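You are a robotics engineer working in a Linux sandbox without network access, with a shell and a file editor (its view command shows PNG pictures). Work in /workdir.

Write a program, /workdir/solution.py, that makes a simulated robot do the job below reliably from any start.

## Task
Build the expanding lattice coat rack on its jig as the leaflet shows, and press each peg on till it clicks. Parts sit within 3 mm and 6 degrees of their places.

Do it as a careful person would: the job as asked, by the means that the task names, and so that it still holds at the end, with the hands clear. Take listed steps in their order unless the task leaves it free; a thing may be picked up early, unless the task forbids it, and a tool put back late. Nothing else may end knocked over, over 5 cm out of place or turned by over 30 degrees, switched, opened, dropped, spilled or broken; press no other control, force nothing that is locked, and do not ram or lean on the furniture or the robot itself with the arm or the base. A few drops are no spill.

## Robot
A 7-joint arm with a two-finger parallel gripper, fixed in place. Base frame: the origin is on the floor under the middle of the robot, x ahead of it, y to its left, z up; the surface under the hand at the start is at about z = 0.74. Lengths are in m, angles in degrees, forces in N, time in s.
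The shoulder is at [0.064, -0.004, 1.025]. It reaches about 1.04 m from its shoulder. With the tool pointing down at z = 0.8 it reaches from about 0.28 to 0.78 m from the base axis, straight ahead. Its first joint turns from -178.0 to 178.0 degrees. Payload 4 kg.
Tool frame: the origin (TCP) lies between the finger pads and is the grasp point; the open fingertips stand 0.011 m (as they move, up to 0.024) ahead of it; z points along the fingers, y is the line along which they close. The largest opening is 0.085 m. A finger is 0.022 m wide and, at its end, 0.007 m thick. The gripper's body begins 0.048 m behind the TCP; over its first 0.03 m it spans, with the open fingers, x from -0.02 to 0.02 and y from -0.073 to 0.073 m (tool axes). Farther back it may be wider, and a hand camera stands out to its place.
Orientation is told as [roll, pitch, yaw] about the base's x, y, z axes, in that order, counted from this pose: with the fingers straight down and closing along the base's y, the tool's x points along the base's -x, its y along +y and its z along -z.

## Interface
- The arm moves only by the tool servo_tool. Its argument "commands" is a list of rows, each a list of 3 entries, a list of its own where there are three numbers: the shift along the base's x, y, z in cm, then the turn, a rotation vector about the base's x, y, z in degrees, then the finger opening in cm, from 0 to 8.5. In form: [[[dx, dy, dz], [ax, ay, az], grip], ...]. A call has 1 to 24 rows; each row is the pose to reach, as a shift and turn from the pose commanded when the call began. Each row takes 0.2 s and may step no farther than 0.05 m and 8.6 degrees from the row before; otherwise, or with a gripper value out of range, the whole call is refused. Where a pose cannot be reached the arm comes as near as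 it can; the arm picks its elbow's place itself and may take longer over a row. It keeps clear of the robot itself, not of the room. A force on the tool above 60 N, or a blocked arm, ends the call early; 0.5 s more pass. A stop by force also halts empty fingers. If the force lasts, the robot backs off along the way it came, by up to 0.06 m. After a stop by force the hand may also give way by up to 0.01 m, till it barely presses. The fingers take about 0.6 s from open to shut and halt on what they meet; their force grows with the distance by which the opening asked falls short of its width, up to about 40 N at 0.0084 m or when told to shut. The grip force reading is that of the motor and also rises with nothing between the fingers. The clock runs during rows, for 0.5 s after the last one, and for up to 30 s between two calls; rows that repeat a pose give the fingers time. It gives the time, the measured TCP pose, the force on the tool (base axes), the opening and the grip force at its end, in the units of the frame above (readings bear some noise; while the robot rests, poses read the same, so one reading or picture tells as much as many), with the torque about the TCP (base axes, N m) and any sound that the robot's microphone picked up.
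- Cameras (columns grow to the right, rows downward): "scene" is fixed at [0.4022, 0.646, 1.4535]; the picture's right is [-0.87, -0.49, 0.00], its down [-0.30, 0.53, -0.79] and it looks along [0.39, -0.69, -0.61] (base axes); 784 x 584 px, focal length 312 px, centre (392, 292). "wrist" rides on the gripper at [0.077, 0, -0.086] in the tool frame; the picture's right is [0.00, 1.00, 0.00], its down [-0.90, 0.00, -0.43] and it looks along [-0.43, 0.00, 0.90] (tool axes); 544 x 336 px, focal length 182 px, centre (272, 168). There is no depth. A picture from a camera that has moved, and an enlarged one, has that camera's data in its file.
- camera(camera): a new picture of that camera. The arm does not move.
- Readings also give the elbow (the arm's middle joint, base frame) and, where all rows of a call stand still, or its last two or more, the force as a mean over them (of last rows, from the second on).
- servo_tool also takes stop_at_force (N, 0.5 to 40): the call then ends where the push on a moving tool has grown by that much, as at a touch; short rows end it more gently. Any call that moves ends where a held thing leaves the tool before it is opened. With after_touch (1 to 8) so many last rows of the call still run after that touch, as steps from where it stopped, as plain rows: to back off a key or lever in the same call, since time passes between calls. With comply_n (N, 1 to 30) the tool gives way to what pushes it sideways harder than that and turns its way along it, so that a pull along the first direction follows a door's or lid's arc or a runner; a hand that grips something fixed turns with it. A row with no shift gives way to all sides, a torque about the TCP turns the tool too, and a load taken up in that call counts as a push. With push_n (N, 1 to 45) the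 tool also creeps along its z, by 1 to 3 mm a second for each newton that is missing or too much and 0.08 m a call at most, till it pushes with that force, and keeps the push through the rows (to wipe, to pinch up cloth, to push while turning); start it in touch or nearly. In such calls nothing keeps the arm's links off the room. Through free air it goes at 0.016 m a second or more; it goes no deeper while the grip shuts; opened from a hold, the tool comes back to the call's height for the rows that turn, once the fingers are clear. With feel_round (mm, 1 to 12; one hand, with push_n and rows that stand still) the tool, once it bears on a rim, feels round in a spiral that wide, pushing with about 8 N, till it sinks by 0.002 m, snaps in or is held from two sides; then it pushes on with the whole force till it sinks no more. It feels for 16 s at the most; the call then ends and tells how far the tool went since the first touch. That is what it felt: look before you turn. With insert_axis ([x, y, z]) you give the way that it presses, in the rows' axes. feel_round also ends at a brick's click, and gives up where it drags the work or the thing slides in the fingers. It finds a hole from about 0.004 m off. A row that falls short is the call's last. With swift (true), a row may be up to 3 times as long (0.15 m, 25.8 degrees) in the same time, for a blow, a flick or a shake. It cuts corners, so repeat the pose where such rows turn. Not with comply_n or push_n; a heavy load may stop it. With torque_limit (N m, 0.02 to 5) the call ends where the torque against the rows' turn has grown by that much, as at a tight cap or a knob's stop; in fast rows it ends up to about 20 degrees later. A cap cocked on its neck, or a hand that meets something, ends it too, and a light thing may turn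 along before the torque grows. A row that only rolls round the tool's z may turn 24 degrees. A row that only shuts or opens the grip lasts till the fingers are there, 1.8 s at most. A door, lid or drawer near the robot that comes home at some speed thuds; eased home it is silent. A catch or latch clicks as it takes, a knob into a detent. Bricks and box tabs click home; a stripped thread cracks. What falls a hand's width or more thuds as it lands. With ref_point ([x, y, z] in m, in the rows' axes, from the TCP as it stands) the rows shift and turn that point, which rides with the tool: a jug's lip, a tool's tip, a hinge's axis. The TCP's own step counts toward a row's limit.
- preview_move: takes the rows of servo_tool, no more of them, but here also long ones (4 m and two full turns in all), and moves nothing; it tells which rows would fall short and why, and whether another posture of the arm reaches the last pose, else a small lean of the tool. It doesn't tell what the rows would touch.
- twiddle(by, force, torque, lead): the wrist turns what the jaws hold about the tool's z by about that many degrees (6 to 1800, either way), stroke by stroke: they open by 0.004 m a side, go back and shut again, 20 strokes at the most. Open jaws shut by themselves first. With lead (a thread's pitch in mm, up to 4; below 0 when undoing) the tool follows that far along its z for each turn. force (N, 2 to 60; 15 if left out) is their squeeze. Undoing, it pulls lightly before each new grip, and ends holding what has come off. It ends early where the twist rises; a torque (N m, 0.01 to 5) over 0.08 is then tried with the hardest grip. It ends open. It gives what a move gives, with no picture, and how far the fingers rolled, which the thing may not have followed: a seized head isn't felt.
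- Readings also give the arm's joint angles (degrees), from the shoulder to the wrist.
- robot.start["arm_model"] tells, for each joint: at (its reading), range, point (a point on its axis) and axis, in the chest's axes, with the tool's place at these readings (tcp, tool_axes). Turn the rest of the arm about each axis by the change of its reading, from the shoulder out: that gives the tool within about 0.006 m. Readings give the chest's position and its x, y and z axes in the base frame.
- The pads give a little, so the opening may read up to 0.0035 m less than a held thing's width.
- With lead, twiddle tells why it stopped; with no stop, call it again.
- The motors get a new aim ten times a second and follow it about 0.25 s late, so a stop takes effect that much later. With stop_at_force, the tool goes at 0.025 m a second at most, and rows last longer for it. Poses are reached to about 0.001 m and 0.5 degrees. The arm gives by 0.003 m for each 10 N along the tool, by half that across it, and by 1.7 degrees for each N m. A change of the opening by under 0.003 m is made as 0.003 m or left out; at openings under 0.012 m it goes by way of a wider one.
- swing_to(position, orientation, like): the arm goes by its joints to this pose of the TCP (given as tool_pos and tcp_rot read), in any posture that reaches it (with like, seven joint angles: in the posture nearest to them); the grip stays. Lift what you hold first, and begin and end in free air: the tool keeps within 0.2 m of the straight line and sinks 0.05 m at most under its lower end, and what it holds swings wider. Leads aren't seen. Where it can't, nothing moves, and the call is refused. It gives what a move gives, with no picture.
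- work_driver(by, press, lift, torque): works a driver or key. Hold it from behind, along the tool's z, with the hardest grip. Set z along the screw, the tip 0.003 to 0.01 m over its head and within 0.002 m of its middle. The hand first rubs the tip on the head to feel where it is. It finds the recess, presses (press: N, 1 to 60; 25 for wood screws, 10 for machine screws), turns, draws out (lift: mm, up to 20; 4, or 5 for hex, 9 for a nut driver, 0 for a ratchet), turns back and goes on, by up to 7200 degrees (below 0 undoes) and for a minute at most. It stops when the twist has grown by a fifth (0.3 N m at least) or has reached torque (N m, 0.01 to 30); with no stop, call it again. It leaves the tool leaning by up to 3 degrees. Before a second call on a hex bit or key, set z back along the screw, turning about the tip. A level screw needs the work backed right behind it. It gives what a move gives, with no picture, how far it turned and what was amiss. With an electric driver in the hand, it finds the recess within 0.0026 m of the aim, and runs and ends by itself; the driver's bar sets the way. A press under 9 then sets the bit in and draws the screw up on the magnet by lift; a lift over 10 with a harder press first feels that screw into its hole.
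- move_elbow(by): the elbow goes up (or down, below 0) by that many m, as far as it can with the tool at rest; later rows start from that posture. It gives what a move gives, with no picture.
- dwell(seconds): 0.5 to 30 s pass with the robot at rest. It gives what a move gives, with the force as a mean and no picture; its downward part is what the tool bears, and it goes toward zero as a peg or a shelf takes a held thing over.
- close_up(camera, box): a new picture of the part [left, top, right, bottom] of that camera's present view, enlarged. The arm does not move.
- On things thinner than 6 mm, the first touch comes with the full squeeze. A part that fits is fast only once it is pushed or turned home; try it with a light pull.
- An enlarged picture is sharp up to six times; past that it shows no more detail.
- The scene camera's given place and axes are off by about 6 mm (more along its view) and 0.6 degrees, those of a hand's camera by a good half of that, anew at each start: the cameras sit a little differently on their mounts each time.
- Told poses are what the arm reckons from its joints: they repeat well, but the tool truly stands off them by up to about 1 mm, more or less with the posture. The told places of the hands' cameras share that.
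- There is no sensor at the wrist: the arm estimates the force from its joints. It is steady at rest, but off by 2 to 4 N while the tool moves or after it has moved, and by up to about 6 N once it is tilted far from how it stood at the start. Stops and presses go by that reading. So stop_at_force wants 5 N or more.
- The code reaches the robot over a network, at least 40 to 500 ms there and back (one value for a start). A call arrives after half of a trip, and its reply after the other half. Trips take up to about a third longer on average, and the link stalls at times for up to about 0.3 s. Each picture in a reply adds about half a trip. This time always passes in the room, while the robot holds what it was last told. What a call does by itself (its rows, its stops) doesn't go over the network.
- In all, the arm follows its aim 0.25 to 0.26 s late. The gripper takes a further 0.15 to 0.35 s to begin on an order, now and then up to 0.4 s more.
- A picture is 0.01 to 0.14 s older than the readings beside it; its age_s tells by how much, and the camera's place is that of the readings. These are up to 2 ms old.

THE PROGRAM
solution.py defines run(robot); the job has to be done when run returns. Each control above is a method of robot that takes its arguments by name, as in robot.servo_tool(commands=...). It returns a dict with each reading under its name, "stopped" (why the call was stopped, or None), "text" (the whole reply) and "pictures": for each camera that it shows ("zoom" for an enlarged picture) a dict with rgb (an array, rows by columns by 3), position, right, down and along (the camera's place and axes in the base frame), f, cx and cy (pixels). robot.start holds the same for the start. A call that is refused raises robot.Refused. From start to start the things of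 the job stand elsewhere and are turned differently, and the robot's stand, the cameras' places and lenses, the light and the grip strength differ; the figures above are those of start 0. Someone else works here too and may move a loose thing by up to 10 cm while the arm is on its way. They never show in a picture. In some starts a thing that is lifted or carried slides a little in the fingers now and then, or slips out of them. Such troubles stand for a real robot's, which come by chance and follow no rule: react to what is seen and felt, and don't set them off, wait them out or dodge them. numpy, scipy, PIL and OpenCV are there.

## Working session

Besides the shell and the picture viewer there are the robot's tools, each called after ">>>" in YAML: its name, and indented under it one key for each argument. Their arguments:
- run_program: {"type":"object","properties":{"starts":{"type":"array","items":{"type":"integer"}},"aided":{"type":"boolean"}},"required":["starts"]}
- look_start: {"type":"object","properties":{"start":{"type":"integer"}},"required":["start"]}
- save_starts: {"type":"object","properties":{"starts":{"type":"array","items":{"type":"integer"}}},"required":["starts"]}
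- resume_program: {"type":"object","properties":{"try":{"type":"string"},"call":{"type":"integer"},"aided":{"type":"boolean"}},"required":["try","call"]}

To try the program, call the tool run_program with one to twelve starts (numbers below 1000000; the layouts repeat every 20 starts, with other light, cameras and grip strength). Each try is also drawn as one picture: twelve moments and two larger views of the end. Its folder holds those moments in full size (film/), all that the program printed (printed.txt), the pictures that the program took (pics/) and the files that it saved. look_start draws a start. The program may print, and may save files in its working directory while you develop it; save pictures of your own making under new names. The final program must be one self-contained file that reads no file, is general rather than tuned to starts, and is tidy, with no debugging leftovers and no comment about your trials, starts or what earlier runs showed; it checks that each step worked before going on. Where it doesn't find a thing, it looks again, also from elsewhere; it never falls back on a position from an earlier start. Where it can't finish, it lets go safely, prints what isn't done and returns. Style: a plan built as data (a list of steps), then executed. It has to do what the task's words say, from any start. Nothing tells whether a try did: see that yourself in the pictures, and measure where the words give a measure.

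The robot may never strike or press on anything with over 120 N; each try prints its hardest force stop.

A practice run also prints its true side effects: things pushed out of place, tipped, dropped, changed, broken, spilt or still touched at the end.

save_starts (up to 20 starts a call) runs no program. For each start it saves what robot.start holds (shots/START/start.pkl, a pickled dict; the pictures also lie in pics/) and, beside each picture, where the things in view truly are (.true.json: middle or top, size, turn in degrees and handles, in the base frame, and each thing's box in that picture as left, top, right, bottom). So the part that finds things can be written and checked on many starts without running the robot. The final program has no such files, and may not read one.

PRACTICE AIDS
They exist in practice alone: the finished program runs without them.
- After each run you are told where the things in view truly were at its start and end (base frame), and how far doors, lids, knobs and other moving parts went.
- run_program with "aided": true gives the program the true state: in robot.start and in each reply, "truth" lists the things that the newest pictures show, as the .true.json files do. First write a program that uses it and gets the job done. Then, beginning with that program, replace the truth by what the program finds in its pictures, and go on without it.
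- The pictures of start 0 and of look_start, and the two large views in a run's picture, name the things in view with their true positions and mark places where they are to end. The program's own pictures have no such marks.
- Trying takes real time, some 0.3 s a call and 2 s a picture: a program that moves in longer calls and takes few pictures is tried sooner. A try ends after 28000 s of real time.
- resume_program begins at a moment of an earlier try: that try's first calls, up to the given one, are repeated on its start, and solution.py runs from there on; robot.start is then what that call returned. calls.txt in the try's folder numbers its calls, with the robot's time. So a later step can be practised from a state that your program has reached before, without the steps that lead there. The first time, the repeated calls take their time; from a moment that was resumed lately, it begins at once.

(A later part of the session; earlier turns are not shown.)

```bash
cd /workdir; grep -vE "spotted|still|gripped|grasp |located" runs/012_start3/dbg.txt | cut -c1-150 | head -120
```

```text
[21 40s] jig [650.1 -24.3 755.6  -0.   -0.1  -0. ] fix [ 5.2 -2.6 -1.4 -0.1 -0.1  0.1]
[26 54s] pin at right
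[40 85s]   in hand [-1.2  0.1 -0.3  0.1 -0.2 -0. ] 0.98 8.1
[40 85s]   mate [-0.  -0.5] 1.0
[42 88s]   down False [ 1.1 -0.8  3.3  0.  -0.4  0. ] [-2.5, 1.9, 8.3]
[43 91s]   twisted [ 2.1 -0.9  3.4 -0.1 -0.2 -0.1] [-1.0, -1.3, 7.8]
[47 95s]   in hand [ 0.3 -0.1  0.3  0.1 -0.3 -0. ] 0.95 8.1
[47 95s]   mate [ 0.1 -0.5] 1.0
[49 98s]   down False [ 1.  -0.1  3.6  0.2 -0.4  0. ] [-2.2, 1.3, 8.1]
[50 100s]   twisted [ 2.4 -1.1  3.2  0.1 -0.6 -0.1] [-1.0, 0.3, 7.8]
[54 104s]   in hand [ 0.1  0.1 -0.5  0.1 -2.1 -0. ] 0.98 8.1
[54 104s]   mate [-0.1 -0.4] 1.0
[56 107s]   down False [-0.8 -0.4 -1.8 -0.1 -0.  -0.1] [-2.0, 1.5, 1.0]
[59 110s]   in place [ 0.6 -0.6  0.4  0.1  0.8  0. ] 0.88 1.46
[59 110s] pin at far right
[72 129s]   in hand [-0.9  0.7 -2.  -0.6 -0.2  0. ] 0.97 8.1
[72 129s]   mate [ 0.1 -0.2] 1.0
[74 132s]   down False [-0.4  0.2  2.  -0.  -0.1  0.1] [-4.2, 0.6, 7.2]
[75 134s]   twisted [-0.5  0.6 -2.6 -0.  -0.1  0.1] [-2.0, 1.5, 0.4]
[78 138s]   in place [ 0.7  0.1  1.   0.1  0.9 -0. ] 0.81 1.69
[78 138s] pin at near right
[92 157s]   in hand [-0.5  0.4 -1.1 -0.2 -0.2  0. ] 0.97 8.1
[92 157s]   mate [-0.  -0.1] 0.95
[94 160s]   down False [-0.1 -0.3 -0.6 -0.1  0.1  0. ] [-0.7, -0.2, 1.5]
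[97 163s]   in place [ 0.8 -0.6  1.4 -0.   1.   0. ] 0.92 2.19
[97 163s] pin at middle
[111 182s]   in hand [-0.9  0.2 -0.9 -0.1 -0.5  0. ] 0.94 8.1
[111 182s]   mate [-0.1  0.2] 0.95
[113 185s]   down False [-0.8  0.2 -1.2 -0.  -0.   0. ] [-0.5, -0.2, 0.3]
[116 188s]   in place [0.7 0.3 1.1 0.1 0.6 0. ] 0.9 1.64
[116 188s] pin at far left
[129 205s]   in hand [-0.9  0.6 -2.1 -0.2 -0.2  0. ] 0.95 8.1
[129 205s]   mate [0.1 0.3] 1.0
[131 208s]   down False [ 1.1  0.1  3.   0.1 -0.4  0.1] [-1.0, 0.6, 6.7]
[132 210s]   twisted [ 2.2 -0.2  3.2  0.  -0.4 -0.1] [0.2, 0.8, 5.7]
[136 214s]   in hand [ 0.   0.1  0.4  0.3 -0.  -0. ] 0.94 8.1
[136 214s]   mate [-0.   0.2] 0.95
[138 217s]   down False [-0.4  0.1  2.7 -0.1  0.  -0.1] [-2.6, 0.3, 6.5]
[139 220s]   twisted [-0.2 -0.3 -1.7 -0.   0.1  0. ] [-1.1, 0.5, 0.5]
[142 223s]   in place [ 0.3 -0.1  0.2  0.1  0.8  0. ] 0.91 0.91
[142 223s] pin at near left
[155 240s]   in hand [-1.1  0.1 -1.8 -0.5 -0.3  0. ] 0.97 8.1
[155 240s]   mate [-0.1 -0.2] 1.0
[157 244s]   down False [-0.5 -0.1  2.4 -0.2  0.3  0. ] [-3.3, 0.2, 8.5]
[158 246s]   twisted [-0.4  0.2 -1.5 -0.   0.2  0. ] [-0.9, 0.2, -0.1]
[161 249s]   in place [0.9 0.2 0.6 0.1 0.6 0. ] 0.85 1.49
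[161 249s] pin at left
[175 267s]   in hand [-1.   1.  -1.6 -0.5 -0.3  0. ] 0.93 8.1
[175 267s]   mate [-0.2  0.3] 1.0
[177 270s]   down False [-0.3 -0.3  2.3 -0.3  0.   0. ] [-2.8, 0.2, 6.4]
[178 272s]   twisted [-0.4 -0.3 -2.4 -0.2 -0.1 -0.1] [-1.3, 1.9, 0.6]
[181 276s]   in place [ 0.3 -0.1  0.   0.1  0.7  0. ] 0.9 0.78
[181 276s] long slat at near left - middle - far right
[195 297s]   in hand [-0.1  0.1  0.3 -2.4  0.3  0.1] 0.97 21.8
[197 301s]   down False [-0.2  0.   0.4  0.1  0.1  0.1] [-2.1, 0.2, 4.7]
[200 304s]   in place [-0.8  0.4  0.1 -0.1  0.1  0.1] 0.95 1.03
[200 304s] short slat at left - far left
[214 326s]   in hand [-0.2  0.7 -0.5  0.2  0.3 -0.3] 0.97 21.8
[216 330s]   down False [ 0.3  0.4 -0.4 -0.2  0.2 -0.4] [-0.5, 0.9, 3.0]
[219 333s]   in place [-0.1 -0.2 -0.2  0.4  0.1  0. ] 0.93 0.44
[219 333s] short slat at near right - right
[223 339s] ## short slat at near right - right: the short slat isn't where it was.
[225 342s] short slat at near right - right
[238 367s]   in hand [-0.4  0.2 -0.2  1.7  0.3 -0. ] 0.92 21.8
[240 372s]   down False [ 1.1  0.2 -0.6 -0.1 -0.1 -0.3] [-0.1, 0.6, 1.9]
[243 375s]   in place [ 0.5  0.4 -0.6  0.2  0.5 -0.3] 0.97 1.33
[243 375s] long slat at near right - middle - far left
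[256 396s]   in hand [ 0.6 -0.1 -0.3 -0.9  0.1 -0.1] 0.96 21.8
[258 400s]   down False [-0.1 -0.2 -0.  -0.4 -0.2 -0.4] [-1.3, 0.5, 3.4]
[261 403s]   in place [ 0.1 -0.3  0.  -0.3  0.1 -0.5] 0.95 1.33
[261 403s] short slat at near left - left
[276 428s]   in hand [ 0.8 -0.2  0.4 -1.9  0.2 -0.1] 0.97 21.8
[278 432s]   down False [ 0.  -0.5 -0.   0.1  0.  -0.5] [-0.6, 1.6, 4.8]
[281 435s]   in place [-0.3 -0.3 -0.4 -0.4  0.3 -0.4] 0.94 1.2
[281 435s] short slat at right - far right
[285 440s] ## short slat at right - far right: the short slat isn't where it was.
[287 457s] short slat at right - far right
[301 481s]   in hand [ 0.2  0.4  0.2  0.1 -0.5  0. ] 0.89 21.8
[303 485s]   down False [ 0.4 -0.4 -0.3 -0.  -0.3 -0. ] [1.1, 1.3, 2.8]
[306 488s]   in place [ 0.1 -0.5 -0.3 -0.7  0.2 -0.1] 0.93 0.9
[306 488s] peg at right
[319 508s]   in hand [ 0.  -0.8  0.4 -1.9 -1.   0. ] 0.89 22.9
[319 508s]   mate [ 0.5 -0.3] 0.82
[321 513s]   down False [ 2.7 -0.5  6.4 -0.1 -0.5 -0.3] [-2.3, 1.4, 11.6]
[322 515s] !! heard: snap
[322 515s]   press 20 [ 3.6 -0.6  1.6] [-3.0, 1.3, 19.4] 
gripper_force: 30.0
joint angles: [-13.6, 52.7, 5.0, 62.1, -5.3, 66.1, 18.3]
elbow: [0.3837, -0.084, 1.2791]
joints allow a turn about the tool's z of: [220.0, -180.0]
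chest position: [-0.0004, 0.0001, 1.0247]
chest axes: [[1.0, 0.0, 0.0004], [0.0, 1.0, -0.0001], [-0.0004, 0.0001, 1.0]]
heard: snap
[323 518s]   press 35 [  4.1  -1.3 -27.4] [-2.8, 0.3, 20.6] idth: 0.0226
gripper_force: 29.0
joint angles: [-13.6, 54.7, 4.8, 63.5, -5.5, 62.5, 18.5]
elbow: [0.3928, -0.0861, 1.267]
joints allow a turn about the tool's z of: [220.0, -180.0]
chest position: [-0.0004, 0.0001, 1.0247]
chest axes: [[1.0, 0.0, 0.0004], [0.0, 1.0, -0.0001], [-0.0004, 0.0001, 1.0]]
[324 520s]   press 45 [  4.7  -1.5 -38.7] [-11.9, 2.4, 45.2] width: 0.02
gripper_force: 29.8
joint angles: [-13.8, 55.7, 4.6, 63.7, -5.5, 61.3, 18.7]
elbow: [0.3969, -0.0881, 1.2609]
joints allow a turn about the tool's z of: [220.0, -190.0]
chest position: [-0.0013, 0.0001, 1.0248]
chest axes: [[1.0, 0.0, 0.0012], [0.0, 1.0, -0.0003], [-0.0012, 0.0003, 1.0]]
[325 522s]   press 45 [  5.   -1.5 -38.7] [-11.4, 2.3, 45.1] width: 0.02
gripper_force: 30.2
joint angles: [-13.8, 55.7, 4.6, 63.7, -5.5, 61.2, 18.7]
elbow: [0.3969, -0.0881, 1.2609]
joints allow a turn about the tool's z of: [220.0, -190.0]
chest position: [-0.0013, 0.0001, 1.0248]
chest axes: [[1.0, 0.0, 0.0012], [0.0, 1.0, -0.0003], [-0.0012, 0.0003, 1.0]]
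[325 522s] ## peg at right: the peg doesn't click.
[329 530s]   in hand [ 1.4 -0.3  0.5  0.1 -0.3 -0. ] 0.64 20.0
[329 530s]   put down [ 449.6  -24.4  801.9 -178.8    1.3  -90.2] [450.1 -24.3 740.6   0.    0.  -90. ]
[333 537s] peg at right
[339 546s] ## peg at right: the peg has moved.
[339 546s] peg at right
```

```bash
cd /workdir; wc -l src/*.py dev/*.py
```

```text
   83 src/10_geometry.py
  191 src/20_shapes.py
  238 src/30_vision.py
  143 src/40_finding.py
   89 src/50_arm.py
  107 src/60_grasps.py
  445 src/70_job.py
   73 dev/ba.py
   17 dev/build.py
   51 dev/exp1.py
   23 dev/exp2.py
   34 dev/exp3.py
   29 dev/exp4.py
   12 dev/grid.py
   25 dev/lg.py
   26 dev/off.py
   61 dev/tail.py
 1647 total
```

```bash
cd /workdir; cat src/10_geometry.py src/20_shapes.py src/50_arm.py
```

```text
"""Builds the expanding lattice coat rack on its jig: pins, lower slats, upper slats, pegs."""
from collections import namedtuple
from itertools import combinations, product

import cv2
import numpy as np
from scipy.optimize import least_squares
from scipy.spatial import cKDTree
from scipy.spatial.transform import Rotation

MM = 0.001
DEG = np.pi / 180
EX, EY, EZ = np.eye(3)


# ---------------------------------------------------------------- poses (4 x 4 matrices)

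def frame(position=(0, 0, 0), axes=np.eye(3)):
    pose = np.eye(4)
    pose[:3, :3], pose[:3, 3] = axes, position
    return pose


def spin(vector):
    """Rotation matrix of a rotation vector."""
    return cv2.Rodrigues(np.array(vector, float))[0]


def turn_between(a, b):
    """Rotation vector, in the base's axes, that takes pose a's axes to pose b's."""
    return Rotation.from_matrix(b[:3, :3] @ a[:3, :3].T).as_rotvec()


def nudged(pose, step):
    """The pose after a shift (step[:3]) and a turn (step[3:]) in its own axes."""
    return pose @ frame(step[:3], spin(step[3:]))


def shifted(pose, shift):
    return frame(pose[:3, 3] + shift, pose[:3, :3])


def at_height(pose, z):
    return shifted(pose, (z - pose[2, 3]) * EZ)


def carry(pose, points):
    return np.asarray(points) @ pose[:3, :3].T + pose[:3, 3]


def inverse(pose):
    return frame(-pose[:3, :3].T @ pose[:3, 3], pose[:3, :3].T)


def unit(vectors):
    return vectors / np.maximum(np.linalg.norm(vectors, axis=-1, keepdims=True), 1e-12)


def span(vectors):
    return np.linalg.norm(vectors, axis=-1)


def heading(vector):
    return np.arctan2(vector[1], vector[0])


def compass(angles):
    return np.stack([np.cos(angles), np.sin(angles), np.zeros_like(angles)], -1)


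def between(start, end, pace):
    """Poses on the straight way from start to end, at most pace and 7.5 degrees apart."""
    shift, turn = (end - start)[:3, 3], turn_between(start, end)
    count = int(np.ceil(max(span(shift) / pace, span(turn) / (7.5 * DEG), 1e-6)))
    return [frame(start[:3, 3] + share * shift, spin(share * turn) @ start[:3, :3])
            for share in np.arange(1, count + 1) / count]


def hand_pose(position, yaw=0.0, pitch=0.0, roll=0.0):
    """Fingers down with the camera on the side that yaw names; pitch leans the tips that way."""
    axes = spin(yaw * EZ) @ spin(roll * EX) @ spin(-pitch * EY) @ np.diag([1.0, -1.0, -1.0])
    return frame(position, axes)


# ---------------------------------------------------------------- the kit's shapes
# outline(eye) gives points on the edges that an eye sees, and the edges' directions there;
# holds(points) tells which points lie inside. Both work in the part's own frame.

def unhidden(solid, points, eye, depth=45 * MM):
    """Which points an eye sees past a solid."""
    steps = np.linspace(1 * MM, depth, 30)[:, None, None]
    return ~solid.holds(points + steps * unit(eye - points)).any(0)


class Turned:
    """A turned part that stands on its origin; the profile lists (radius, height) in mm."""

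    LAID = spin(90 * DEG * EY)

    def __init__(self, name, profile):
        self.name = self.material = name
        self.radii, self.heights = np.array(profile, float).T * MM
        self.length = self.heights[-1]
        self.centre = self.length / 2 * EZ
        self.half = np.array([self.radii.max(), self.radii.max(), self.length / 2])
        self.grain = 2.5 * MM

    def radius_at(self, heights):
        rising = self.heights + 1e-7 * np.arange(len(self.heights))
        return np.interp(heights, rising, self.radii, left=0, right=0)

    def holds(self, points):
        return span(points[..., :2]) < self.radius_at(points[..., 2]) - 0.15 * MM

    def skin(self):
        """Points all over the part."""
        ring = compass(np.arange(0, 360, 20) * DEG)
        return np.vstack([self.radius_at(height) * ring + height * EZ
                          for height in np.linspace(0.5 * MM, self.length - 0.1 * MM, 20)])

    def outline(self, eye, gap=1.2 * MM):
        radii, heights = self.radii, self.heights
        normals = unit(np.stack([np.diff(heights), -np.diff(radii)], 1))
        away, bearing = span(eye[:2]), heading(eye)
        levels = normals[:, 0] * radii[:-1] - normals[:, 1] * (eye[2] - heights[:-1])
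        points, tangents = [], []
        for k in range(len(normals)):
            if abs(levels[k]) < normals[k, 0] * away:
                rise, flare = heights[k + 1] - heights[k], radii[k + 1] - radii[k]
                count = max(1, round(np.hypot(rise, flare) / gap))
                part = (np.arange(count)[:, None] + 0.5) / count
                for side in (1, -1):
                    out = compass(bearing + side * np.arccos(levels[k] / (normals[k, 0] * away)))
                    line = flare * out + rise * EZ
                    points.append(radii[k] * out + heights[k] * EZ + part * line)
                    tangents.append(np.tile(unit(line), (count, 1)))
            if k:
                angles = np.linspace(0, 2 * np.pi, round(2 * np.pi * radii[k] / gap), endpoint=False)
                below, above = (normals[j, 0] * away * np.cos(angles) > levels[j] for j in (k - 1, k))
                sharp = normals[k - 1] @ normals[k] < 0.6
                angles = bearing + angles[(below | above) if sharp else (below ^ above)]
                points.append(radii[k] * compass(angles) + heights[k] * EZ)
                tangents.append(compass(angles + np.pi / 2))
        points, tangents = np.vstack(points), np.vstack(tangents)
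        seen = unhidden(self, points, eye)
        return points[seen], tangents[seen]


class Slat:
    """A slat about its middle, with x along it and z through its holes."""
    WIDTH, THICKNESS, BORE = 22 * MM, 10 * MM, 9 * MM
    LAID = np.eye(3)
    material, centre, grain = "slat", np.zeros(3), 5 * MM

    def __init__(self, name, length, holes):
        self.name, self.length = name, length * MM
        self.holes = np.outer(holes, EX) * MM
        self.half = np.array([self.length, self.WIDTH, self.THICKNESS]) / 2
        self.straight = (self.length - self.WIDTH) / 2

    def holds(self, points):
        beyond = np.maximum(np.abs(points[..., 0]) - self.straight, 0)
        return ((np.hypot(beyond, points[..., 1]) < self.WIDTH / 2)
                & (np.abs(points[..., 2]) < self.THICKNESS / 2))

    def rim(self, gap):
        """Points round the slat at half its thickness, with their outward normals."""
        along = np.arange(-self.straight + gap / 2, self.straight, gap)
        bends = compass(np.linspace(-90, 90, 19)[1::2] * DEG)
        cores = np.vstack([np.outer(along, EX), np.tile(self.straight * EX, (len(bends), 1))])
        normals = np.vstack([np.tile(EY, (len(along), 1)), bends])
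        points = cores + normals * self.WIDTH / 2
        return np.vstack([points, -points]), np.vstack([normals, -normals])

    def outline(self, eye, gap=4 * MM):
        face = np.copysign(self.THICKNESS / 2, eye[2]) * EZ
        rim, normals = self.rim(gap)
        flank = ((eye - rim) * normals).sum(1) > 0
        angles = np.linspace(0, 2 * np.pi, 20, endpoint=False)
        points = [rim + face, rim[flank] - face]
        points += [hole + face + self.BORE / 2 * compass(angles) for hole in self.holes]
        outward = [normals, normals[flank]] + [compass(angles)] * len(self.holes)
        return np.vstack(points), np.cross(EZ, np.vstack(outward))

    def skin(self):
        """Points all over the slat."""
        rim = self.rim(3 * MM)[0]
        return np.vstack([rim * [1, across, 1] + up * self.THICKNESS / 2 * EZ
                          for across, up in product((1, 0.35), (-1, 0, 1))])


class Socket:
    """The rim of a socket in the jig."""
    RADIUS, DEPTH = 8.4 * MM, 5 * MM
    centre, half = np.zeros(3), np.array([RADIUS, RADIUS, 0])

    def outline(self, eye, gap=None):
        angles = np.linspace(0, 2 * np.pi, 32, endpoint=False)
        return self.RADIUS * compass(angles), compass(angles + np.pi / 2)


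PIN = Turned("pin", [(0, 0), (7, 0), (8, 1), (8, 5), (4, 5), (4, 36.8), (2.6, 39), (0, 39)])
PEG = Turned("peg", [(0, 0), (10, 0), (10, 15.6), (6.1, 25.6), (6.1, 38), (11.5, 46.5), (11.5, 50.4),
                     (9.6, 53), (6.4, 55.5), (3.5, 56.7), (0, 57)])
LONG = Slat("long slat", 224, (-96, 0, 96))
SHORT = Slat("short slat", 128, (-48, 48))
SOCKET = Socket()

# The jig's sockets about its middle: x across it (near to far), y along it (right to left).
STEP = 96 * MM / np.sqrt(2)
LATTICE = {"far left": (1, 1), "far right": (1, -1), "left": (0, 2), "middle": (0, 0),
           "right": (0, -2), "near left": (-1, 1), "near right": (-1, -1)}
SOCKETS = {name: np.array([x, y, 0]) * STEP for name, (x, y) in LATTICE.items()}
JIG_HALF = np.array([100 * MM, 168 * MM])
JIG_THICKNESS = 15 * MM
RAIL_HEIGHT, HOLDER_HEIGHT = 10 * MM, 12 * MM

Part = namedtuple("Part", "shape pose")


def laid(shape, middle, yaw=0.0, pitch=0.0, roll=0.0):
    """The pose of a part whose length points along yaw, rises by pitch and is rolled about itself."""
    axes = spin(yaw * EZ) @ spin(-pitch * EY) @ spin(roll * EX) @ shape.LAID
    return frame(middle - axes @ shape.centre, axes)


def middle_of(part):
    return carry(part.pose, part.shape.centre)


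def length_of(part):
    """The direction of a part's length; for a turned part, from its foot to its top."""
    return part.pose[:3, :3] @ part.shape.LAID[0]


def upright(part):
    return length_of(part)[2] > np.cos(12 * DEG)


def bounds(part, margin=3 * MM):
    """The corners of a box round a part."""
    corners = np.array(list(product((-1, 1), repeat=3)))
    return carry(part.pose, part.shape.centre + corners * (part.shape.half + margin))


# ---------------------------------------------------------------- the hand's shape and reach

MOUNT = frame((0.0766, 0, -0.087), spin(-25.49 * DEG * EY) @ spin(90 * DEG * EZ))
SHOULDER = np.array([0.06, 0.0, 1.025])
WRIST_BACK, WRIST_REACH = 0.3095, 0.720
WIDE_OPEN = 85 * MM
PAD_HALF = 11 * MM


def tip_ahead(opening):
    """How far the fingertips stand ahead of the tool's origin."""
    link = 57 * MM
    return 23.4 * MM - link + np.sqrt(link ** 2 - (opening / 2 - 6 * MM) ** 2)


def hand_boxes(opening):
    """The fingers, their links and the palm as boxes (low and high corner) in the tool's frame."""
    inner, tip = opening / 2 / MM, tip_ahead(opening) / MM
    finger = np.array([[(-11, inner, tip - 38), (11, inner + 7.5, tip)],
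                       [(-8, inner + 7, tip - 38), (8, inner + 15, tip - 8)],
                       [(-15, inner, -100), (15, inner + 35, tip - 33)],
                       [(-20, min(inner, 22), -100), (20, 73, tip - 50)]])
    mirrored = np.sort(finger * [1, -1, 1], axis=1)
    return np.concatenate([finger, mirrored, [[(-38, -38, -140), (38, 38, -66)]]]) * MM


def within_reach(pose, margin=0.0):
    return span(carry(pose, -WRIST_BACK * EZ) - SHOULDER) <= WRIST_REACH - margin



# ---------------------------------------------------------------- the arm

class Trouble(Exception):
    """A step didn't go as it should."""


class Arm:
    """Moves the hand to poses in the base frame, and takes pictures with its camera."""
    LEVEL = np.diag([-1.0, 1.0, -1.0])

    def __init__(self, robot):
        self.robot = robot
        self.opening = WIDE_OPEN
        self.fix, self.gains = np.eye(4), np.ones(3)
        self.lens = robot.start["pictures"]["wrist"]
        self.note(robot.start)
        self.aim = self.pose

    def note(self, reply):
        axes = Rotation.from_euler("xyz", reply["tcp_rot"], degrees=True).as_matrix()
        self.pose = frame(reply["tool_pos"], axes @ self.LEVEL)
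        self.width = reply["width"]
        return reply

    def swing(self, pose, like):
        angles = Rotation.from_matrix(pose[:3, :3] @ self.LEVEL).as_euler("xyz", degrees=True)
        self.note(self.robot.swing_to(position=pose[:3, 3].tolist(), orientation=angles.tolist(), like=like))
        self.aim = self.pose

    def send(self, poses, **options):
        """Runs one row for each pose, and keeps track of the pose that is commanded afterwards."""
        rows = [[((pose - self.aim)[:3, 3] * 100).tolist(), (turn_between(self.aim, pose) / DEG).tolist(),
                 float(self.opening * 100)] for pose in poses]
        reply = self.note(self.robot.servo_tool(commands=rows, **options))
        cut_short = reply["stopped"] or "push_n" in options
        self.aim = self.pose if cut_short else poses[-1]
        return reply

    def go(self, pose, pace=40 * MM, rest=0):
        """Goes straight to a pose through free air, and rests there for some rows."""
        poses = between(self.aim, pose, pace) + [pose] * rest
        for first in range(0, len(poses), 20):
            stopped = self.send(poses[first:first + 20])["stopped"]
            if stopped:
                raise Trouble(f"the arm was stopped: {stopped}")
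        if rest and span((self.pose - pose)[:3, 3]) > 0.7 * MM:
            self.aim = self.pose

    def feel(self, pose, force, pace=5 * MM):
        """Goes toward a pose till it meets a force, and tells whether it did."""
        return bool(self.send(between(self.aim, pose, pace)[:24], stop_at_force=force)["stopped"])

    def grip(self, opening):
        self.opening = opening
        self.send([self.aim] * 2)

    def balance(self, view, points):
        """Sets the colour gains so that the jig's top, at these points, has its known tint."""
        tint = np.median(sample(view.rgb, view.project(points[view.sees(points)])[None])[0], axis=0)
        self.gains = self.gains * JIG_TINT * tint[1] / tint

    def look(self, points=None):
        """A picture of the wrist camera, enlarged to show just these points if any are given."""
        if points is None:
            return View(self.robot.camera(camera="wrist")["pictures"]["wrist"], self.fix, self.gains, self.pose, self.width)
        lens = self.lens
        extent = np.array(lens["rgb"].shape[1::-1])
        local = carry(inverse(self.pose @ MOUNT @ self.fix), points)
        pixels = lens["f"] * local[:, :2] / np.maximum(local[:, 2:], 0.02) + [lens["cx"], lens["cy"]]
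        pixels = np.clip(pixels, 0, extent)
        half = extent * np.clip((np.ptp(pixels, axis=0) / extent).max(), 1 / 6, 1) / 2
        if half[0] > 0.46 * extent[0]:
            return self.look()
        middle = np.clip((pixels.min(0) + pixels.max(0)) / 2, half, extent - half)
        reply = self.robot.close_up(camera="wrist", box=np.r_[middle - half, middle + half].tolist())
        return View(reply["pictures"]["zoom"], self.fix, self.gains, self.pose, self.width)


def vantage(point, distance, aside=0.0):
    """A hand pose from which the camera looks down on a point, clear of the fingers."""
    for pitch in np.arange(5, 50, 5) * DEG:
        pose = hand_pose((0, 0, 0), pitch=pitch)
        ray = pose[:3, :3] @ spin(-6.5 * DEG * EY) @ EZ
        pose = shifted(pose, point + aside * EY - distance * ray - carry(pose, MOUNT[:3, 3]))
        if within_reach(pose, 5 * MM):
            break
    return pose
```

```bash
cd /workdir; cat src/70_job.py
```

```text
# ---------------------------------------------------------------- the plan

# A step puts a part over these sockets. Its origin ends at the height seat over the jig's top, meets
# its mate at the height entry, and waits at the height hover while the camera checks both.
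Step = namedtuple("Step", "shape sockets seat entry hover")
PIN_TIP = PIN.length - SOCKET.DEPTH


def pin_step(socket):
    return Step(PIN, (socket,), -SOCKET.DEPTH, 0.0, 12 * MM)


def slat_step(layer, *sockets):
    entry = PIN_TIP + Slat.THICKNESS / 2
    return Step(LONG if len(sockets) == 3 else SHORT, sockets, (layer + 0.5) * Slat.THICKNESS, entry, entry + 12 * MM)


def peg_step(socket):
    return Step(PEG, (socket,), 2 * Slat.THICKNESS, PIN_TIP, PIN_TIP + 28 * MM)


RIGHT_TO_LEFT = ("right", "far right", "near right", "middle", "far left", "near left", "left")
PLAN = [
    *map(pin_step, RIGHT_TO_LEFT),
    slat_step(0, "near left", "middle", "far right"),
    slat_step(0, "left", "far left"),
    slat_step(0, "near right", "right"),
    slat_step(1, "near right", "middle", "far left"),
    slat_step(1, "near left", "left"),
    slat_step(1, "right", "far right"),
    *map(peg_step, RIGHT_TO_LEFT),
]


def describe(step):
    return f"{step.shape.name} at {' - '.join(step.sockets)}"


# Where the hand first looks for the jig, and the hand's poses about the jig for calibrating the camera:
# (x, height) in mm, (yaw, pitch, roll) in degrees.
TABLE_GUESS = 0.74
LOOKOUTS = ((0.6, 0.0), (0.6, 0.25), (0.6, -0.25), (0.45, 0.0), (0.72, 0.0))
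ELBOW_UP = [0, 25, 0, 90, 0, 65, 0]
CALIBRATION = ((0, 140, 0, 0, 0), (0, 100, -45, 0, 0), (0, 100, -90, 0, 0), (0, 110, 0, 0, -20),
               (0, 110, 0, 20, 0), (0, 110, 0, 0, 20), (0, 100, 90, 0, 0), (0, 100, 45, 0, 0),
               (-40, 100, 0, -12, 0))
# Points about the jig's middle over which the camera looks for parts, and spots to put a part down.
STATIONS = ((0, 0.28), (0, -0.32), (0.12, -0.32), (-0.12, -0.32), (0.22, -0.32), (0, 0), (-0.2, 0),
            (-0.2, 0.3), (-0.26, -0.32), (0.14, 0), (0.17, 0.3), (-0.32, 0.15), (-0.32, -0.15))
SPARE_SPOTS = ((-0.2, 0), (-0.2, 0.12), (-0.2, -0.08), (-0.2, 0.24))
ATTEMPTS = 12


# ---------------------------------------------------------------- doing the job

class Builder:
    """Keeps track of the parts and carries out the plan's steps."""

    def __init__(self, robot):
        self.arm = Arm(robot)
        self.jig = self.table = self.jig_top = None
        self.loose = []
        self.fitted = {}
        self.load = None

    # ---- what is where

    def set_jig(self, jig):
        self.jig, self.table = jig, jig[2, 3] - JIG_THICKNESS
        grid = np.mgrid[-1:1:67j, -1:1:113j, 0:0:1j].reshape(3, -1).T
        self.jig_top = carry(jig, grid * [*JIG_HALF, 0])

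    def known(self):
        return self.loose + list(self.fitted.values())

    def obstacles(self, but=None):
        return np.vstack([self.jig_top, skins(part for part in self.known() if part is not but)])

    def missing(self, shape):
        return sum(step.shape is shape for step in PLAN) - sum(part.shape is shape for part in self.known())

    def forget(self, part):
        self.loose = [other for other in self.loose if other is not part]

    def goal(self, step):
        sockets = np.array([SOCKETS[name] for name in step.sockets])
        yaw = heading(sockets[-1] - sockets[0])
        return self.jig @ frame(sockets.mean(0) + step.seat * EZ, spin(yaw * EZ))

    def level_at(self, point):
        """About how high the things lie at a point."""
        if (np.abs(carry(inverse(self.jig), point)[:2]) > JIG_HALF).any():
            return self.table + 7 * MM
        return self.jig[2, 3] + 10 * MM * any(isinstance(step.shape, Slat) for step in self.fitted)

    # ---- moving

    def travel(self, pose, rest=0):
        """Goes to a pose: up as far as needed, across and down."""
        arm, points = self.arm, self.obstacles()
        boxes = hand_body(max(arm.width, arm.opening), self.load)
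        for level in min(arm.aim[2, 3], pose[2, 3]) + np.arange(0, 200, 5) * MM:
            start, end = (at_height(one, max(one[2, 3], level)) for one in (arm.aim, pose))
            way = [start] + between(start, end, 12 * MM)
            if all(room(one, boxes, points, self.jig[2, 3]) > 9 * MM for one in way):
                break
        pace = 30 * MM if self.load else 45 * MM
        if start[2, 3] > arm.aim[2, 3]:
            arm.go(start, 15 * MM)
        if end[2, 3] > pose[2, 3]:
            arm.go(end, pace)
            pace = 15 * MM
        arm.go(pose, pace, rest)

    # ---- looking

    def find_the_jig(self):
        arm = self.arm
        arm.swing(hand_pose((0.52, 0, TABLE_GUESS + 0.26)), ELBOW_UP)
        for (x, y), rise in ((lookout, rise) for rise in (15, 45, -15) for lookout in LOOKOUTS):
            top = TABLE_GUESS + rise * MM
            arm.go(vantage(np.array([x, y, top]), 0.35), rest=2)
            jig = find_jig(arm.look(), top)
            if jig is None:
                continue
            views = []
            for ahead, height, *angles in CALIBRATION:
                arm.go(hand_pose(jig[:3, 3] + np.array([ahead, 0, height]) * MM, *np.multiply(angles, DEG)), rest=3)
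                views.append(arm.look())
            solved = calibrate(views, jig, arm.fix)
            if solved:
                break
        else:
            raise Trouble("the jig wasn't found")
        jig, arm.fix = solved
        dbg('jig', show(jig), 'fix', show(arm.fix))
        self.set_jig(frame(jig[:3, 3], spin(heading(jig[:3, 0]) * EZ)))
        arm.balance(views[0], self.jig_top)

    def get_ready(self):
        self.find_the_jig()
        self.survey([PIN, PEG, LONG, SHORT])
        self.loose.sort(key=lambda part: span(middle_of(part) - self.jig[:3, 3]))

    def note_parts(self, view, shape, standing, level):
        """Adds the parts of a shape that a view shows and that aren't known yet."""
        for sighting in spot_parts(view, shape, standing, level, self.known()):
            if not self.missing(shape):
                return
            found = pin_down([view], sighting.part, 0.0 if standing else 12 * MM, self.known())
            part = Part(shape, found.pose)
            taken = any(span(middle_of(part) - middle_of(other)) < 14 * MM for other in self.loose)
            dbg('  spotted', shape.name, standing, show(found.pose), sighting.score, found.support, taken)
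            if found.support > 0.7 and not taken:
                self.loose.append(part)

    def survey(self, shapes, near=None):
        """Looks over the table, first near a point if one is given, till no part of these shapes is missing."""
        points = [carry(self.jig, [x, y, 0]) for x, y in STATIONS]
        if near is not None:
            points = [np.r_[near[:2], self.jig[2, 3]]] + sorted(points, key=lambda point: span(point - near))
        tile = np.array(list(product((-0.125, 0.125), (-0.2, 0.2), (0,))))
        for point in points:
            wanted = [shape for shape in shapes if self.missing(shape)]
            if not wanted:
                return
            self.arm.opening = WIDE_OPEN
            self.travel(vantage(point, 0.34), rest=2)
            level, views = self.level_at(point), {}
            for shape in wanted:
                small = isinstance(shape, Turned)
                if small not in views:
                    views[small] = self.arm.look(point + tile if small else None)
                for standing in (True, False) if small else (False,):
                    if self.missing(shape):
                        self.note_parts(views[small], shape, standing, level)

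    def locate(self, part):
        """Looks closely from two sides at a part that should be there; gives it and the low things round it."""
        shape, middle = part.shape, middle_of(part)
        distance = max(0.21, 2.3 * shape.half.max())
        views = []
        for aside in (np.copysign(0.45 * distance, -middle[1]), 0.0):
            self.travel(vantage(middle, distance, aside), rest=2)
            views.append(self.arm.look(bounds(part, 30 * MM if aside == 0 else 20 * MM)))
        self.forget(part)
        others = [other for other in self.known() if span(middle_of(other) - middle) < 0.2]
        level = part.pose[2, 3] if upright(part) else self.level_at(middle)
        sightings = spot_parts(views[-1], shape, upright(part), level, others)
        for sighting in [one for one in sightings if span((middle_of(one.part) - middle)[:2]) < 30 * MM][:2]:
            found = pin_down(views, sighting.part, 24 * MM, others)
            dbg('  located', shape.name, show(found.pose), sighting.score, found.support)
            if found.support > 0.62:
                part = Part(shape, found.pose)
                self.loose.insert(0, part)
                return part, low_obstacles(views[-1], part, self.table)
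        raise Trouble(f"the {shape.name} isn't where it was")

    def check_load(self, view):
        """Measures how the part sits in the fingers."""
        shape, pose = self.load.shape, view.hand @ self.load.pose
        pivot = frame(carry(view.hand, 15 * MM * EZ), view.hand[:3, :3])
        slack = (4, 2, 4, 5, 5, 2) if isinstance(shape, Slat) else (4, 1, 4, 0.5, 5, 0.01)
        others = list(self.fitted.values())
        best = fit([view], shape, pose, slack, others=others)
        if best.support < 0.93:
            rated = []
            for pitch in (0, 6, -6, 12, -12, 20, -20, 30, -30):
                tilted = nudged(pivot, np.r_[0, 0, 0, 0, pitch * DEG, 0]) @ inverse(pivot) @ pose
                poses = around(tilted, pivot, (15, 1), (1, 1), (12, 1.5), None, (3, 1.5))
                scores = rate([view], shape, poses, 0.4 * MM)
                rated.append((scores.max(), poses[scores.argmax()]))
            for _, guess in sorted(rated, key=lambda pair: -pair[0])[:3]:
                best = max(best, fit([view], shape, guess, slack, others=others), key=lambda one: one.support)
        dbg('  in hand', show(inverse(pose) @ best.pose), best.support, self.arm.width * 1000)
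        if best.support < 0.6:
            raise Trouble(f"the {shape.name} can't be made out in the fingers")
        self.load = Part(shape, inverse(view.hand) @ best.pose)

    def in_place(self, step, view):
        """Whether a view shows the step's part on its seat."""
        goal = self.goal(step)
        others = [part for other, part in self.fitted.items() if other != step]
        slack = (2, 2, 2, 2, 2, 1) if isinstance(step.shape, Slat) else (2, 2, 2, 3, 3, 0.01)
        found = fit([view], step.shape, goal, slack, others=others, floor=self.jig[2, 3] - 1 * MM)
        off = span(bounds(Part(step.shape, found.pose), 0) - bounds(Part(step.shape, goal), 0)).max()
        dbg('  in place', show(inverse(goal) @ found.pose), found.support, off * 1000)
        return found.support > 0.6 and off < 4 * MM

    # ---- handling

    def spare_spot(self, but):
        """A free spot on the table in front of the jig."""
        others = skins(part for part in self.loose if part is not but)
        spots = [carry(self.jig, [x, y, -JIG_THICKNESS]) for x, y in SPARE_SPOTS]
        return max(spots, key=lambda spot: span(others - spot).min(initial=0.16))

    def rest_poses(self, grasp, standing, spot):
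        """The hand poses that put a held part down at a spot, standing or lying along the table's edge."""
        shape, held = grasp.held
        sides = np.copysign(90 * DEG, yaw_of(grasp.pose)) * np.array([1, -1])
        if standing:
            poses = [frame(spot, spin(yaw * EZ)) for yaw in sides]
        elif isinstance(shape, Slat):
            poses = [laid(shape, spot, yaw) for yaw in sides]
        else:
            poses = [laid(shape, spot, yaw, roll=roll) for yaw, roll in product(sides, (0, np.pi))]
        hands = []
        for pose in poses:
            hand = pose @ inverse(held)
            if isinstance(shape, Slat):
                roll = np.arcsin(hand[2, 1])
                hand = frame(hand[:3, 3], spin((np.clip(roll, -0.6, 0.6) - roll) * hand[:3, 0]) @ hand[:3, :3])
            if -hand[2, 2] > np.cos(46 * DEG) and workable(hand):
                hands.append(hand)
        return sorted(hands, key=lambda hand: abs(yaw_of(hand) - yaw_of(grasp.pose)))

    def seat_pose(self, grasp, step):
        """The pose in which the held part can be put on its seat, or None."""
        goal, points = self.goal(step), self.obstacles()
        for yaw in (0,) if isinstance(step.shape, Slat) else (0, 20, -20):
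            pose = goal @ frame(axes=spin(yaw * DEG * EZ))
            hand = pose @ inverse(grasp.held.pose)
            level = abs(hand[2, 1]) < np.sin(4 * DEG) and -10 * DEG < np.arcsin(hand[2, 0]) < 41 * DEG
            if (level and hand[2, 2] < 0 and workable(hand) and abs(yaw_of(hand) - yaw_of(grasp.pose)) < 165 * DEG
                    and room(hand, hand_body(grasp.width + 8 * MM), points, self.table) > 0.5 * MM):
                return pose
        return None

    def choose_grasp(self, part, low, step):
        """A grasp with room for the hand, and the opening for it; best one that serves for the step itself."""
        points, spot = np.vstack([low, self.obstacles(but=part)]), self.spare_spot(part)
        points = points[span(points - middle_of(part)) < 0.3]
        ways = grasps(part, steep=span(middle_of(part) - spot) < 0.06)
        uses = [lambda grasp: self.seat_pose(grasp, step) is not None,
                lambda grasp: isinstance(part.shape, Turned) and self.rest_poses(grasp, True, spot),
                lambda grasp: self.rest_poses(grasp, False, spot)]
        for gap, least in ((5 * MM, 0.9 * MM), (2.5 * MM, 0.5 * MM), (1.5 * MM, 0.05 * MM)):
            for use, grasp in product(uses, ways):
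                widths = grasp.width + 2 * gap, grasp.width + 1 * MM
                if all(room(grasp.pose, hand_body(width), points, self.table) > least
                       for width in widths) and use(grasp):
                    return grasp, widths[0]
        self.forget(part)
        self.loose.append(part)
        raise Trouble(f"there is no room to grasp the {part.shape.name}")

    def pick_up(self, part, grasp, opening):
        arm = self.arm
        dbg('  grasp', show(grasp.pose), 'held', show(grasp.held.pose), opening * 1000)
        top = skins([part])[:, 2].max()
        rise = top + 12 * MM - lowest(grasp.pose, hand_boxes(opening))
        arm.opening = opening
        self.travel(shifted(grasp.pose, rise * EZ), rest=2)
        others = [other for other in self.known() if other is not part]
        still = fit([arm.look(bounds(part, 5 * MM))], *part, (2, 2, 0.1, 0.1, 0.1, 0.1), others=others)
        dbg('  still', show(inverse(part.pose) @ still.pose), still.support)
        if still.support < 0.45:
            raise Trouble(f"the {part.shape.name} has moved")
        arm.go(shifted(grasp.pose, 8 * MM * EZ), 10 * MM)
        if arm.feel(grasp.pose, 12) and arm.pose[2, 3] > grasp.pose[2, 3] + 2 * MM:
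            raise Trouble(f"the fingers met something beside the {part.shape.name}")
        arm.grip(0)
        dbg('  gripped', arm.width * 1000, show(inverse(grasp.pose) @ arm.pose))
        if not -4.5 * MM < arm.width - grasp.width < 3 * MM:
            arm.grip(opening)
            raise Trouble(f"the {part.shape.name} isn't properly between the fingers")
        self.forget(part)
        self.load = Part(part.shape, inverse(arm.pose) @ grasp.pose @ grasp.held.pose)
        arm.go(shifted(arm.aim, 12 * MM * EZ), 5 * MM)

    def let_go(self, gap):
        """Opens the fingers and lifts them over the part; gives the part as it was left."""
        arm, part = self.arm, Part(self.load.shape, self.arm.pose @ self.load.pose)
        arm.grip(min(arm.width + 2 * gap, WIDE_OPEN))
        self.load = None
        rise = skins([part])[:, 2].max() + 15 * MM - lowest(arm.aim, hand_boxes(arm.opening))
        arm.go(shifted(arm.aim, rise * EZ), 10 * MM, rest=1)
        return part

    def put_down(self):
        """Puts the held part on a free spot, standing if it can, to be taken anew."""
        arm, spot = self.arm, self.spare_spot(None)

        def touching():
            grasp = Grasp(arm.aim, arm.width, self.load)
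            hands = self.rest_poses(grasp, True, spot) if isinstance(self.load.shape, Turned) else []
            hand = (hands + self.rest_poses(grasp, False, spot) + [hand_pose(spot)])[0]
            bottom = min(skins([Part(self.load.shape, hand @ self.load.pose)])[:, 2].min(),
                         lowest(hand, hand_body(arm.width)) - 0.5 * MM)
            return shifted(hand, (self.table + 0.5 * MM - bottom) * EZ)

        self.travel(shifted(touching(), 25 * MM * EZ), rest=2)
        try:
            self.check_load(arm.look(bounds(Part(self.load.shape, arm.pose @ self.load.pose), 12 * MM)))
        except Trouble as trouble:
            print(f"Putting it down by feel: {trouble}.")
        hand = touching()
        dbg('  put down', show(hand), show(hand @ self.load.pose))
        arm.go(shifted(hand, 15 * MM * EZ), 10 * MM)
        arm.feel(hand, 8)
        self.loose.insert(0, self.let_go(14 * MM))

    def line_up(self, step, seat):
        """Holds the part over its seat and measures both; gives the seat as the camera finds it."""
        arm, shape = self.arm, step.shape
        for _ in range(4):
            over = shifted(seat, (step.hover - step.seat) * EZ)
            self.travel(over @ inverse(self.load.pose), rest=2)
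            view = arm.look(np.vstack([bounds(Part(shape, over), 10 * MM),
                                       bounds(Part(SOCKET, shifted(seat, (step.entry - step.seat) * EZ)))]))
            self.check_load(view)
            load = Part(shape, view.hand @ self.load.pose)
            if span(bounds(load) - bounds(Part(shape, over))).max() < 4 * MM:
                break
        if isinstance(shape, Slat):
            return seat
        if shape is PIN:
            mate, floor = Part(SOCKET, shifted(seat, -step.seat * EZ)), -np.inf
        else:
            mate, floor = Part(PIN, shifted(seat, -(step.seat + SOCKET.DEPTH) * EZ)), seat[2, 3] + 3 * MM
        found = fit([view], *mate, (2, 2, 0.01, 0.01, 0.01, 0.01), others=[load], floor=floor)
        dbg('  mate', show(inverse(mate.pose) @ found.pose)[:2], found.support)
        return shifted(seat, (found.pose - mate.pose)[:3, 3]) if found.support > 0.6 else seat

    def insert(self, step, seat):
        """Lowers the held part onto its mate till it is well past the entry."""
        arm = self.arm
        slack = {PIN: 1.8 * MM, PEG: 9 * MM}.get(step.shape, 2 * MM)
        for attempt in range(3):
            found = self.line_up(step, seat)
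            hand = found @ inverse(self.load.pose)
            arm.go(shifted(hand, (step.entry - step.seat + 4 * MM) * EZ), 5 * MM)
            stopped = arm.feel(shifted(hand, -1 * MM * EZ), 14)
            dbg('  down', stopped, show(inverse(found) @ arm.pose @ self.load.pose), _SPY.last['force'])
            if arm.pose[2, 3] > hand[2, 3] + slack and step.shape is not LONG and step.shape is not SHORT:
                pressed = shifted(found, (step.entry - step.seat - 7 * MM) * EZ)
                arm.send([pressed @ frame(axes=spin(twist * DEG * EZ)) @ inverse(self.load.pose)
                          for twist in (0, 6, 12, 6, 0, -6, -12, -6, 0)])
                dbg('  twisted', show(inverse(found) @ arm.pose @ self.load.pose), _SPY.last['force'])
            if arm.pose[2, 3] < hand[2, 3] + slack:
                return hand
        raise Trouble(f"the {step.shape.name} doesn't go onto its seat")

    def press_home(self, hand):
        arm = self.arm
        for force in (20, 35, 45, 45):
            reply = arm.send([arm.aim] * 8, push_n=force, insert_axis=[0, 0, -1])
            dbg('  press', force, (arm.pose - hand)[:3, 3] * 1000, reply['force'], reply['text'][-300:])
            if "click" in reply["text"]:
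                return
        raise Trouble("the peg doesn't click")

    def attempt(self, step):
        """Brings a part one stage nearer to the step's end: onto its seat, or to where it can be taken better."""
        if not any(part.shape is step.shape for part in self.loose):
            raise Trouble(f"no {step.shape.name} is in sight")
        part, low = self.locate(next(part for part in self.loose if part.shape is step.shape))
        grasp, opening = self.choose_grasp(part, low, step)
        seat = self.seat_pose(grasp, step)
        self.pick_up(part, grasp, opening)
        if seat is None:
            return self.put_down()
        hand = self.insert(step, seat)
        if step.shape is PEG:
            self.press_home(hand)
        self.let_go(4 * MM)
        goal = Part(step.shape, self.goal(step))
        if not self.in_place(step, self.arm.look(bounds(goal, 6 * MM))):
            raise Trouble(f"the {step.shape.name} isn't on its seat")
        self.fitted[step] = goal

    def carry_out(self, step):
        for _ in range(ATTEMPTS):
            dbg(describe(step))
            try:
                self.attempt(step)
            except Trouble as trouble:
                print(f"{describe(step)}: {trouble}.")
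                self.recover(step.shape)
            if step in self.fitted:
                return
        raise Trouble(f"the {describe(step)} couldn't be fitted")

    def recover(self, shape):
        arm = self.arm
        if self.load and arm.width > 4 * MM:
            self.put_down()
        self.load = None
        self.survey([shape], near=arm.pose[:3, 3])


def run(robot):
    builder = Builder(robot)
    try:
        builder.get_ready()
        for step in PLAN:
            if step not in builder.fitted:
                builder.carry_out(step)
    except Trouble as trouble:
        print(f"Giving up: {trouble}.")
    builder.travel(vantage(builder.jig[:3, 3], 0.34))
    builder.arm.look()
```

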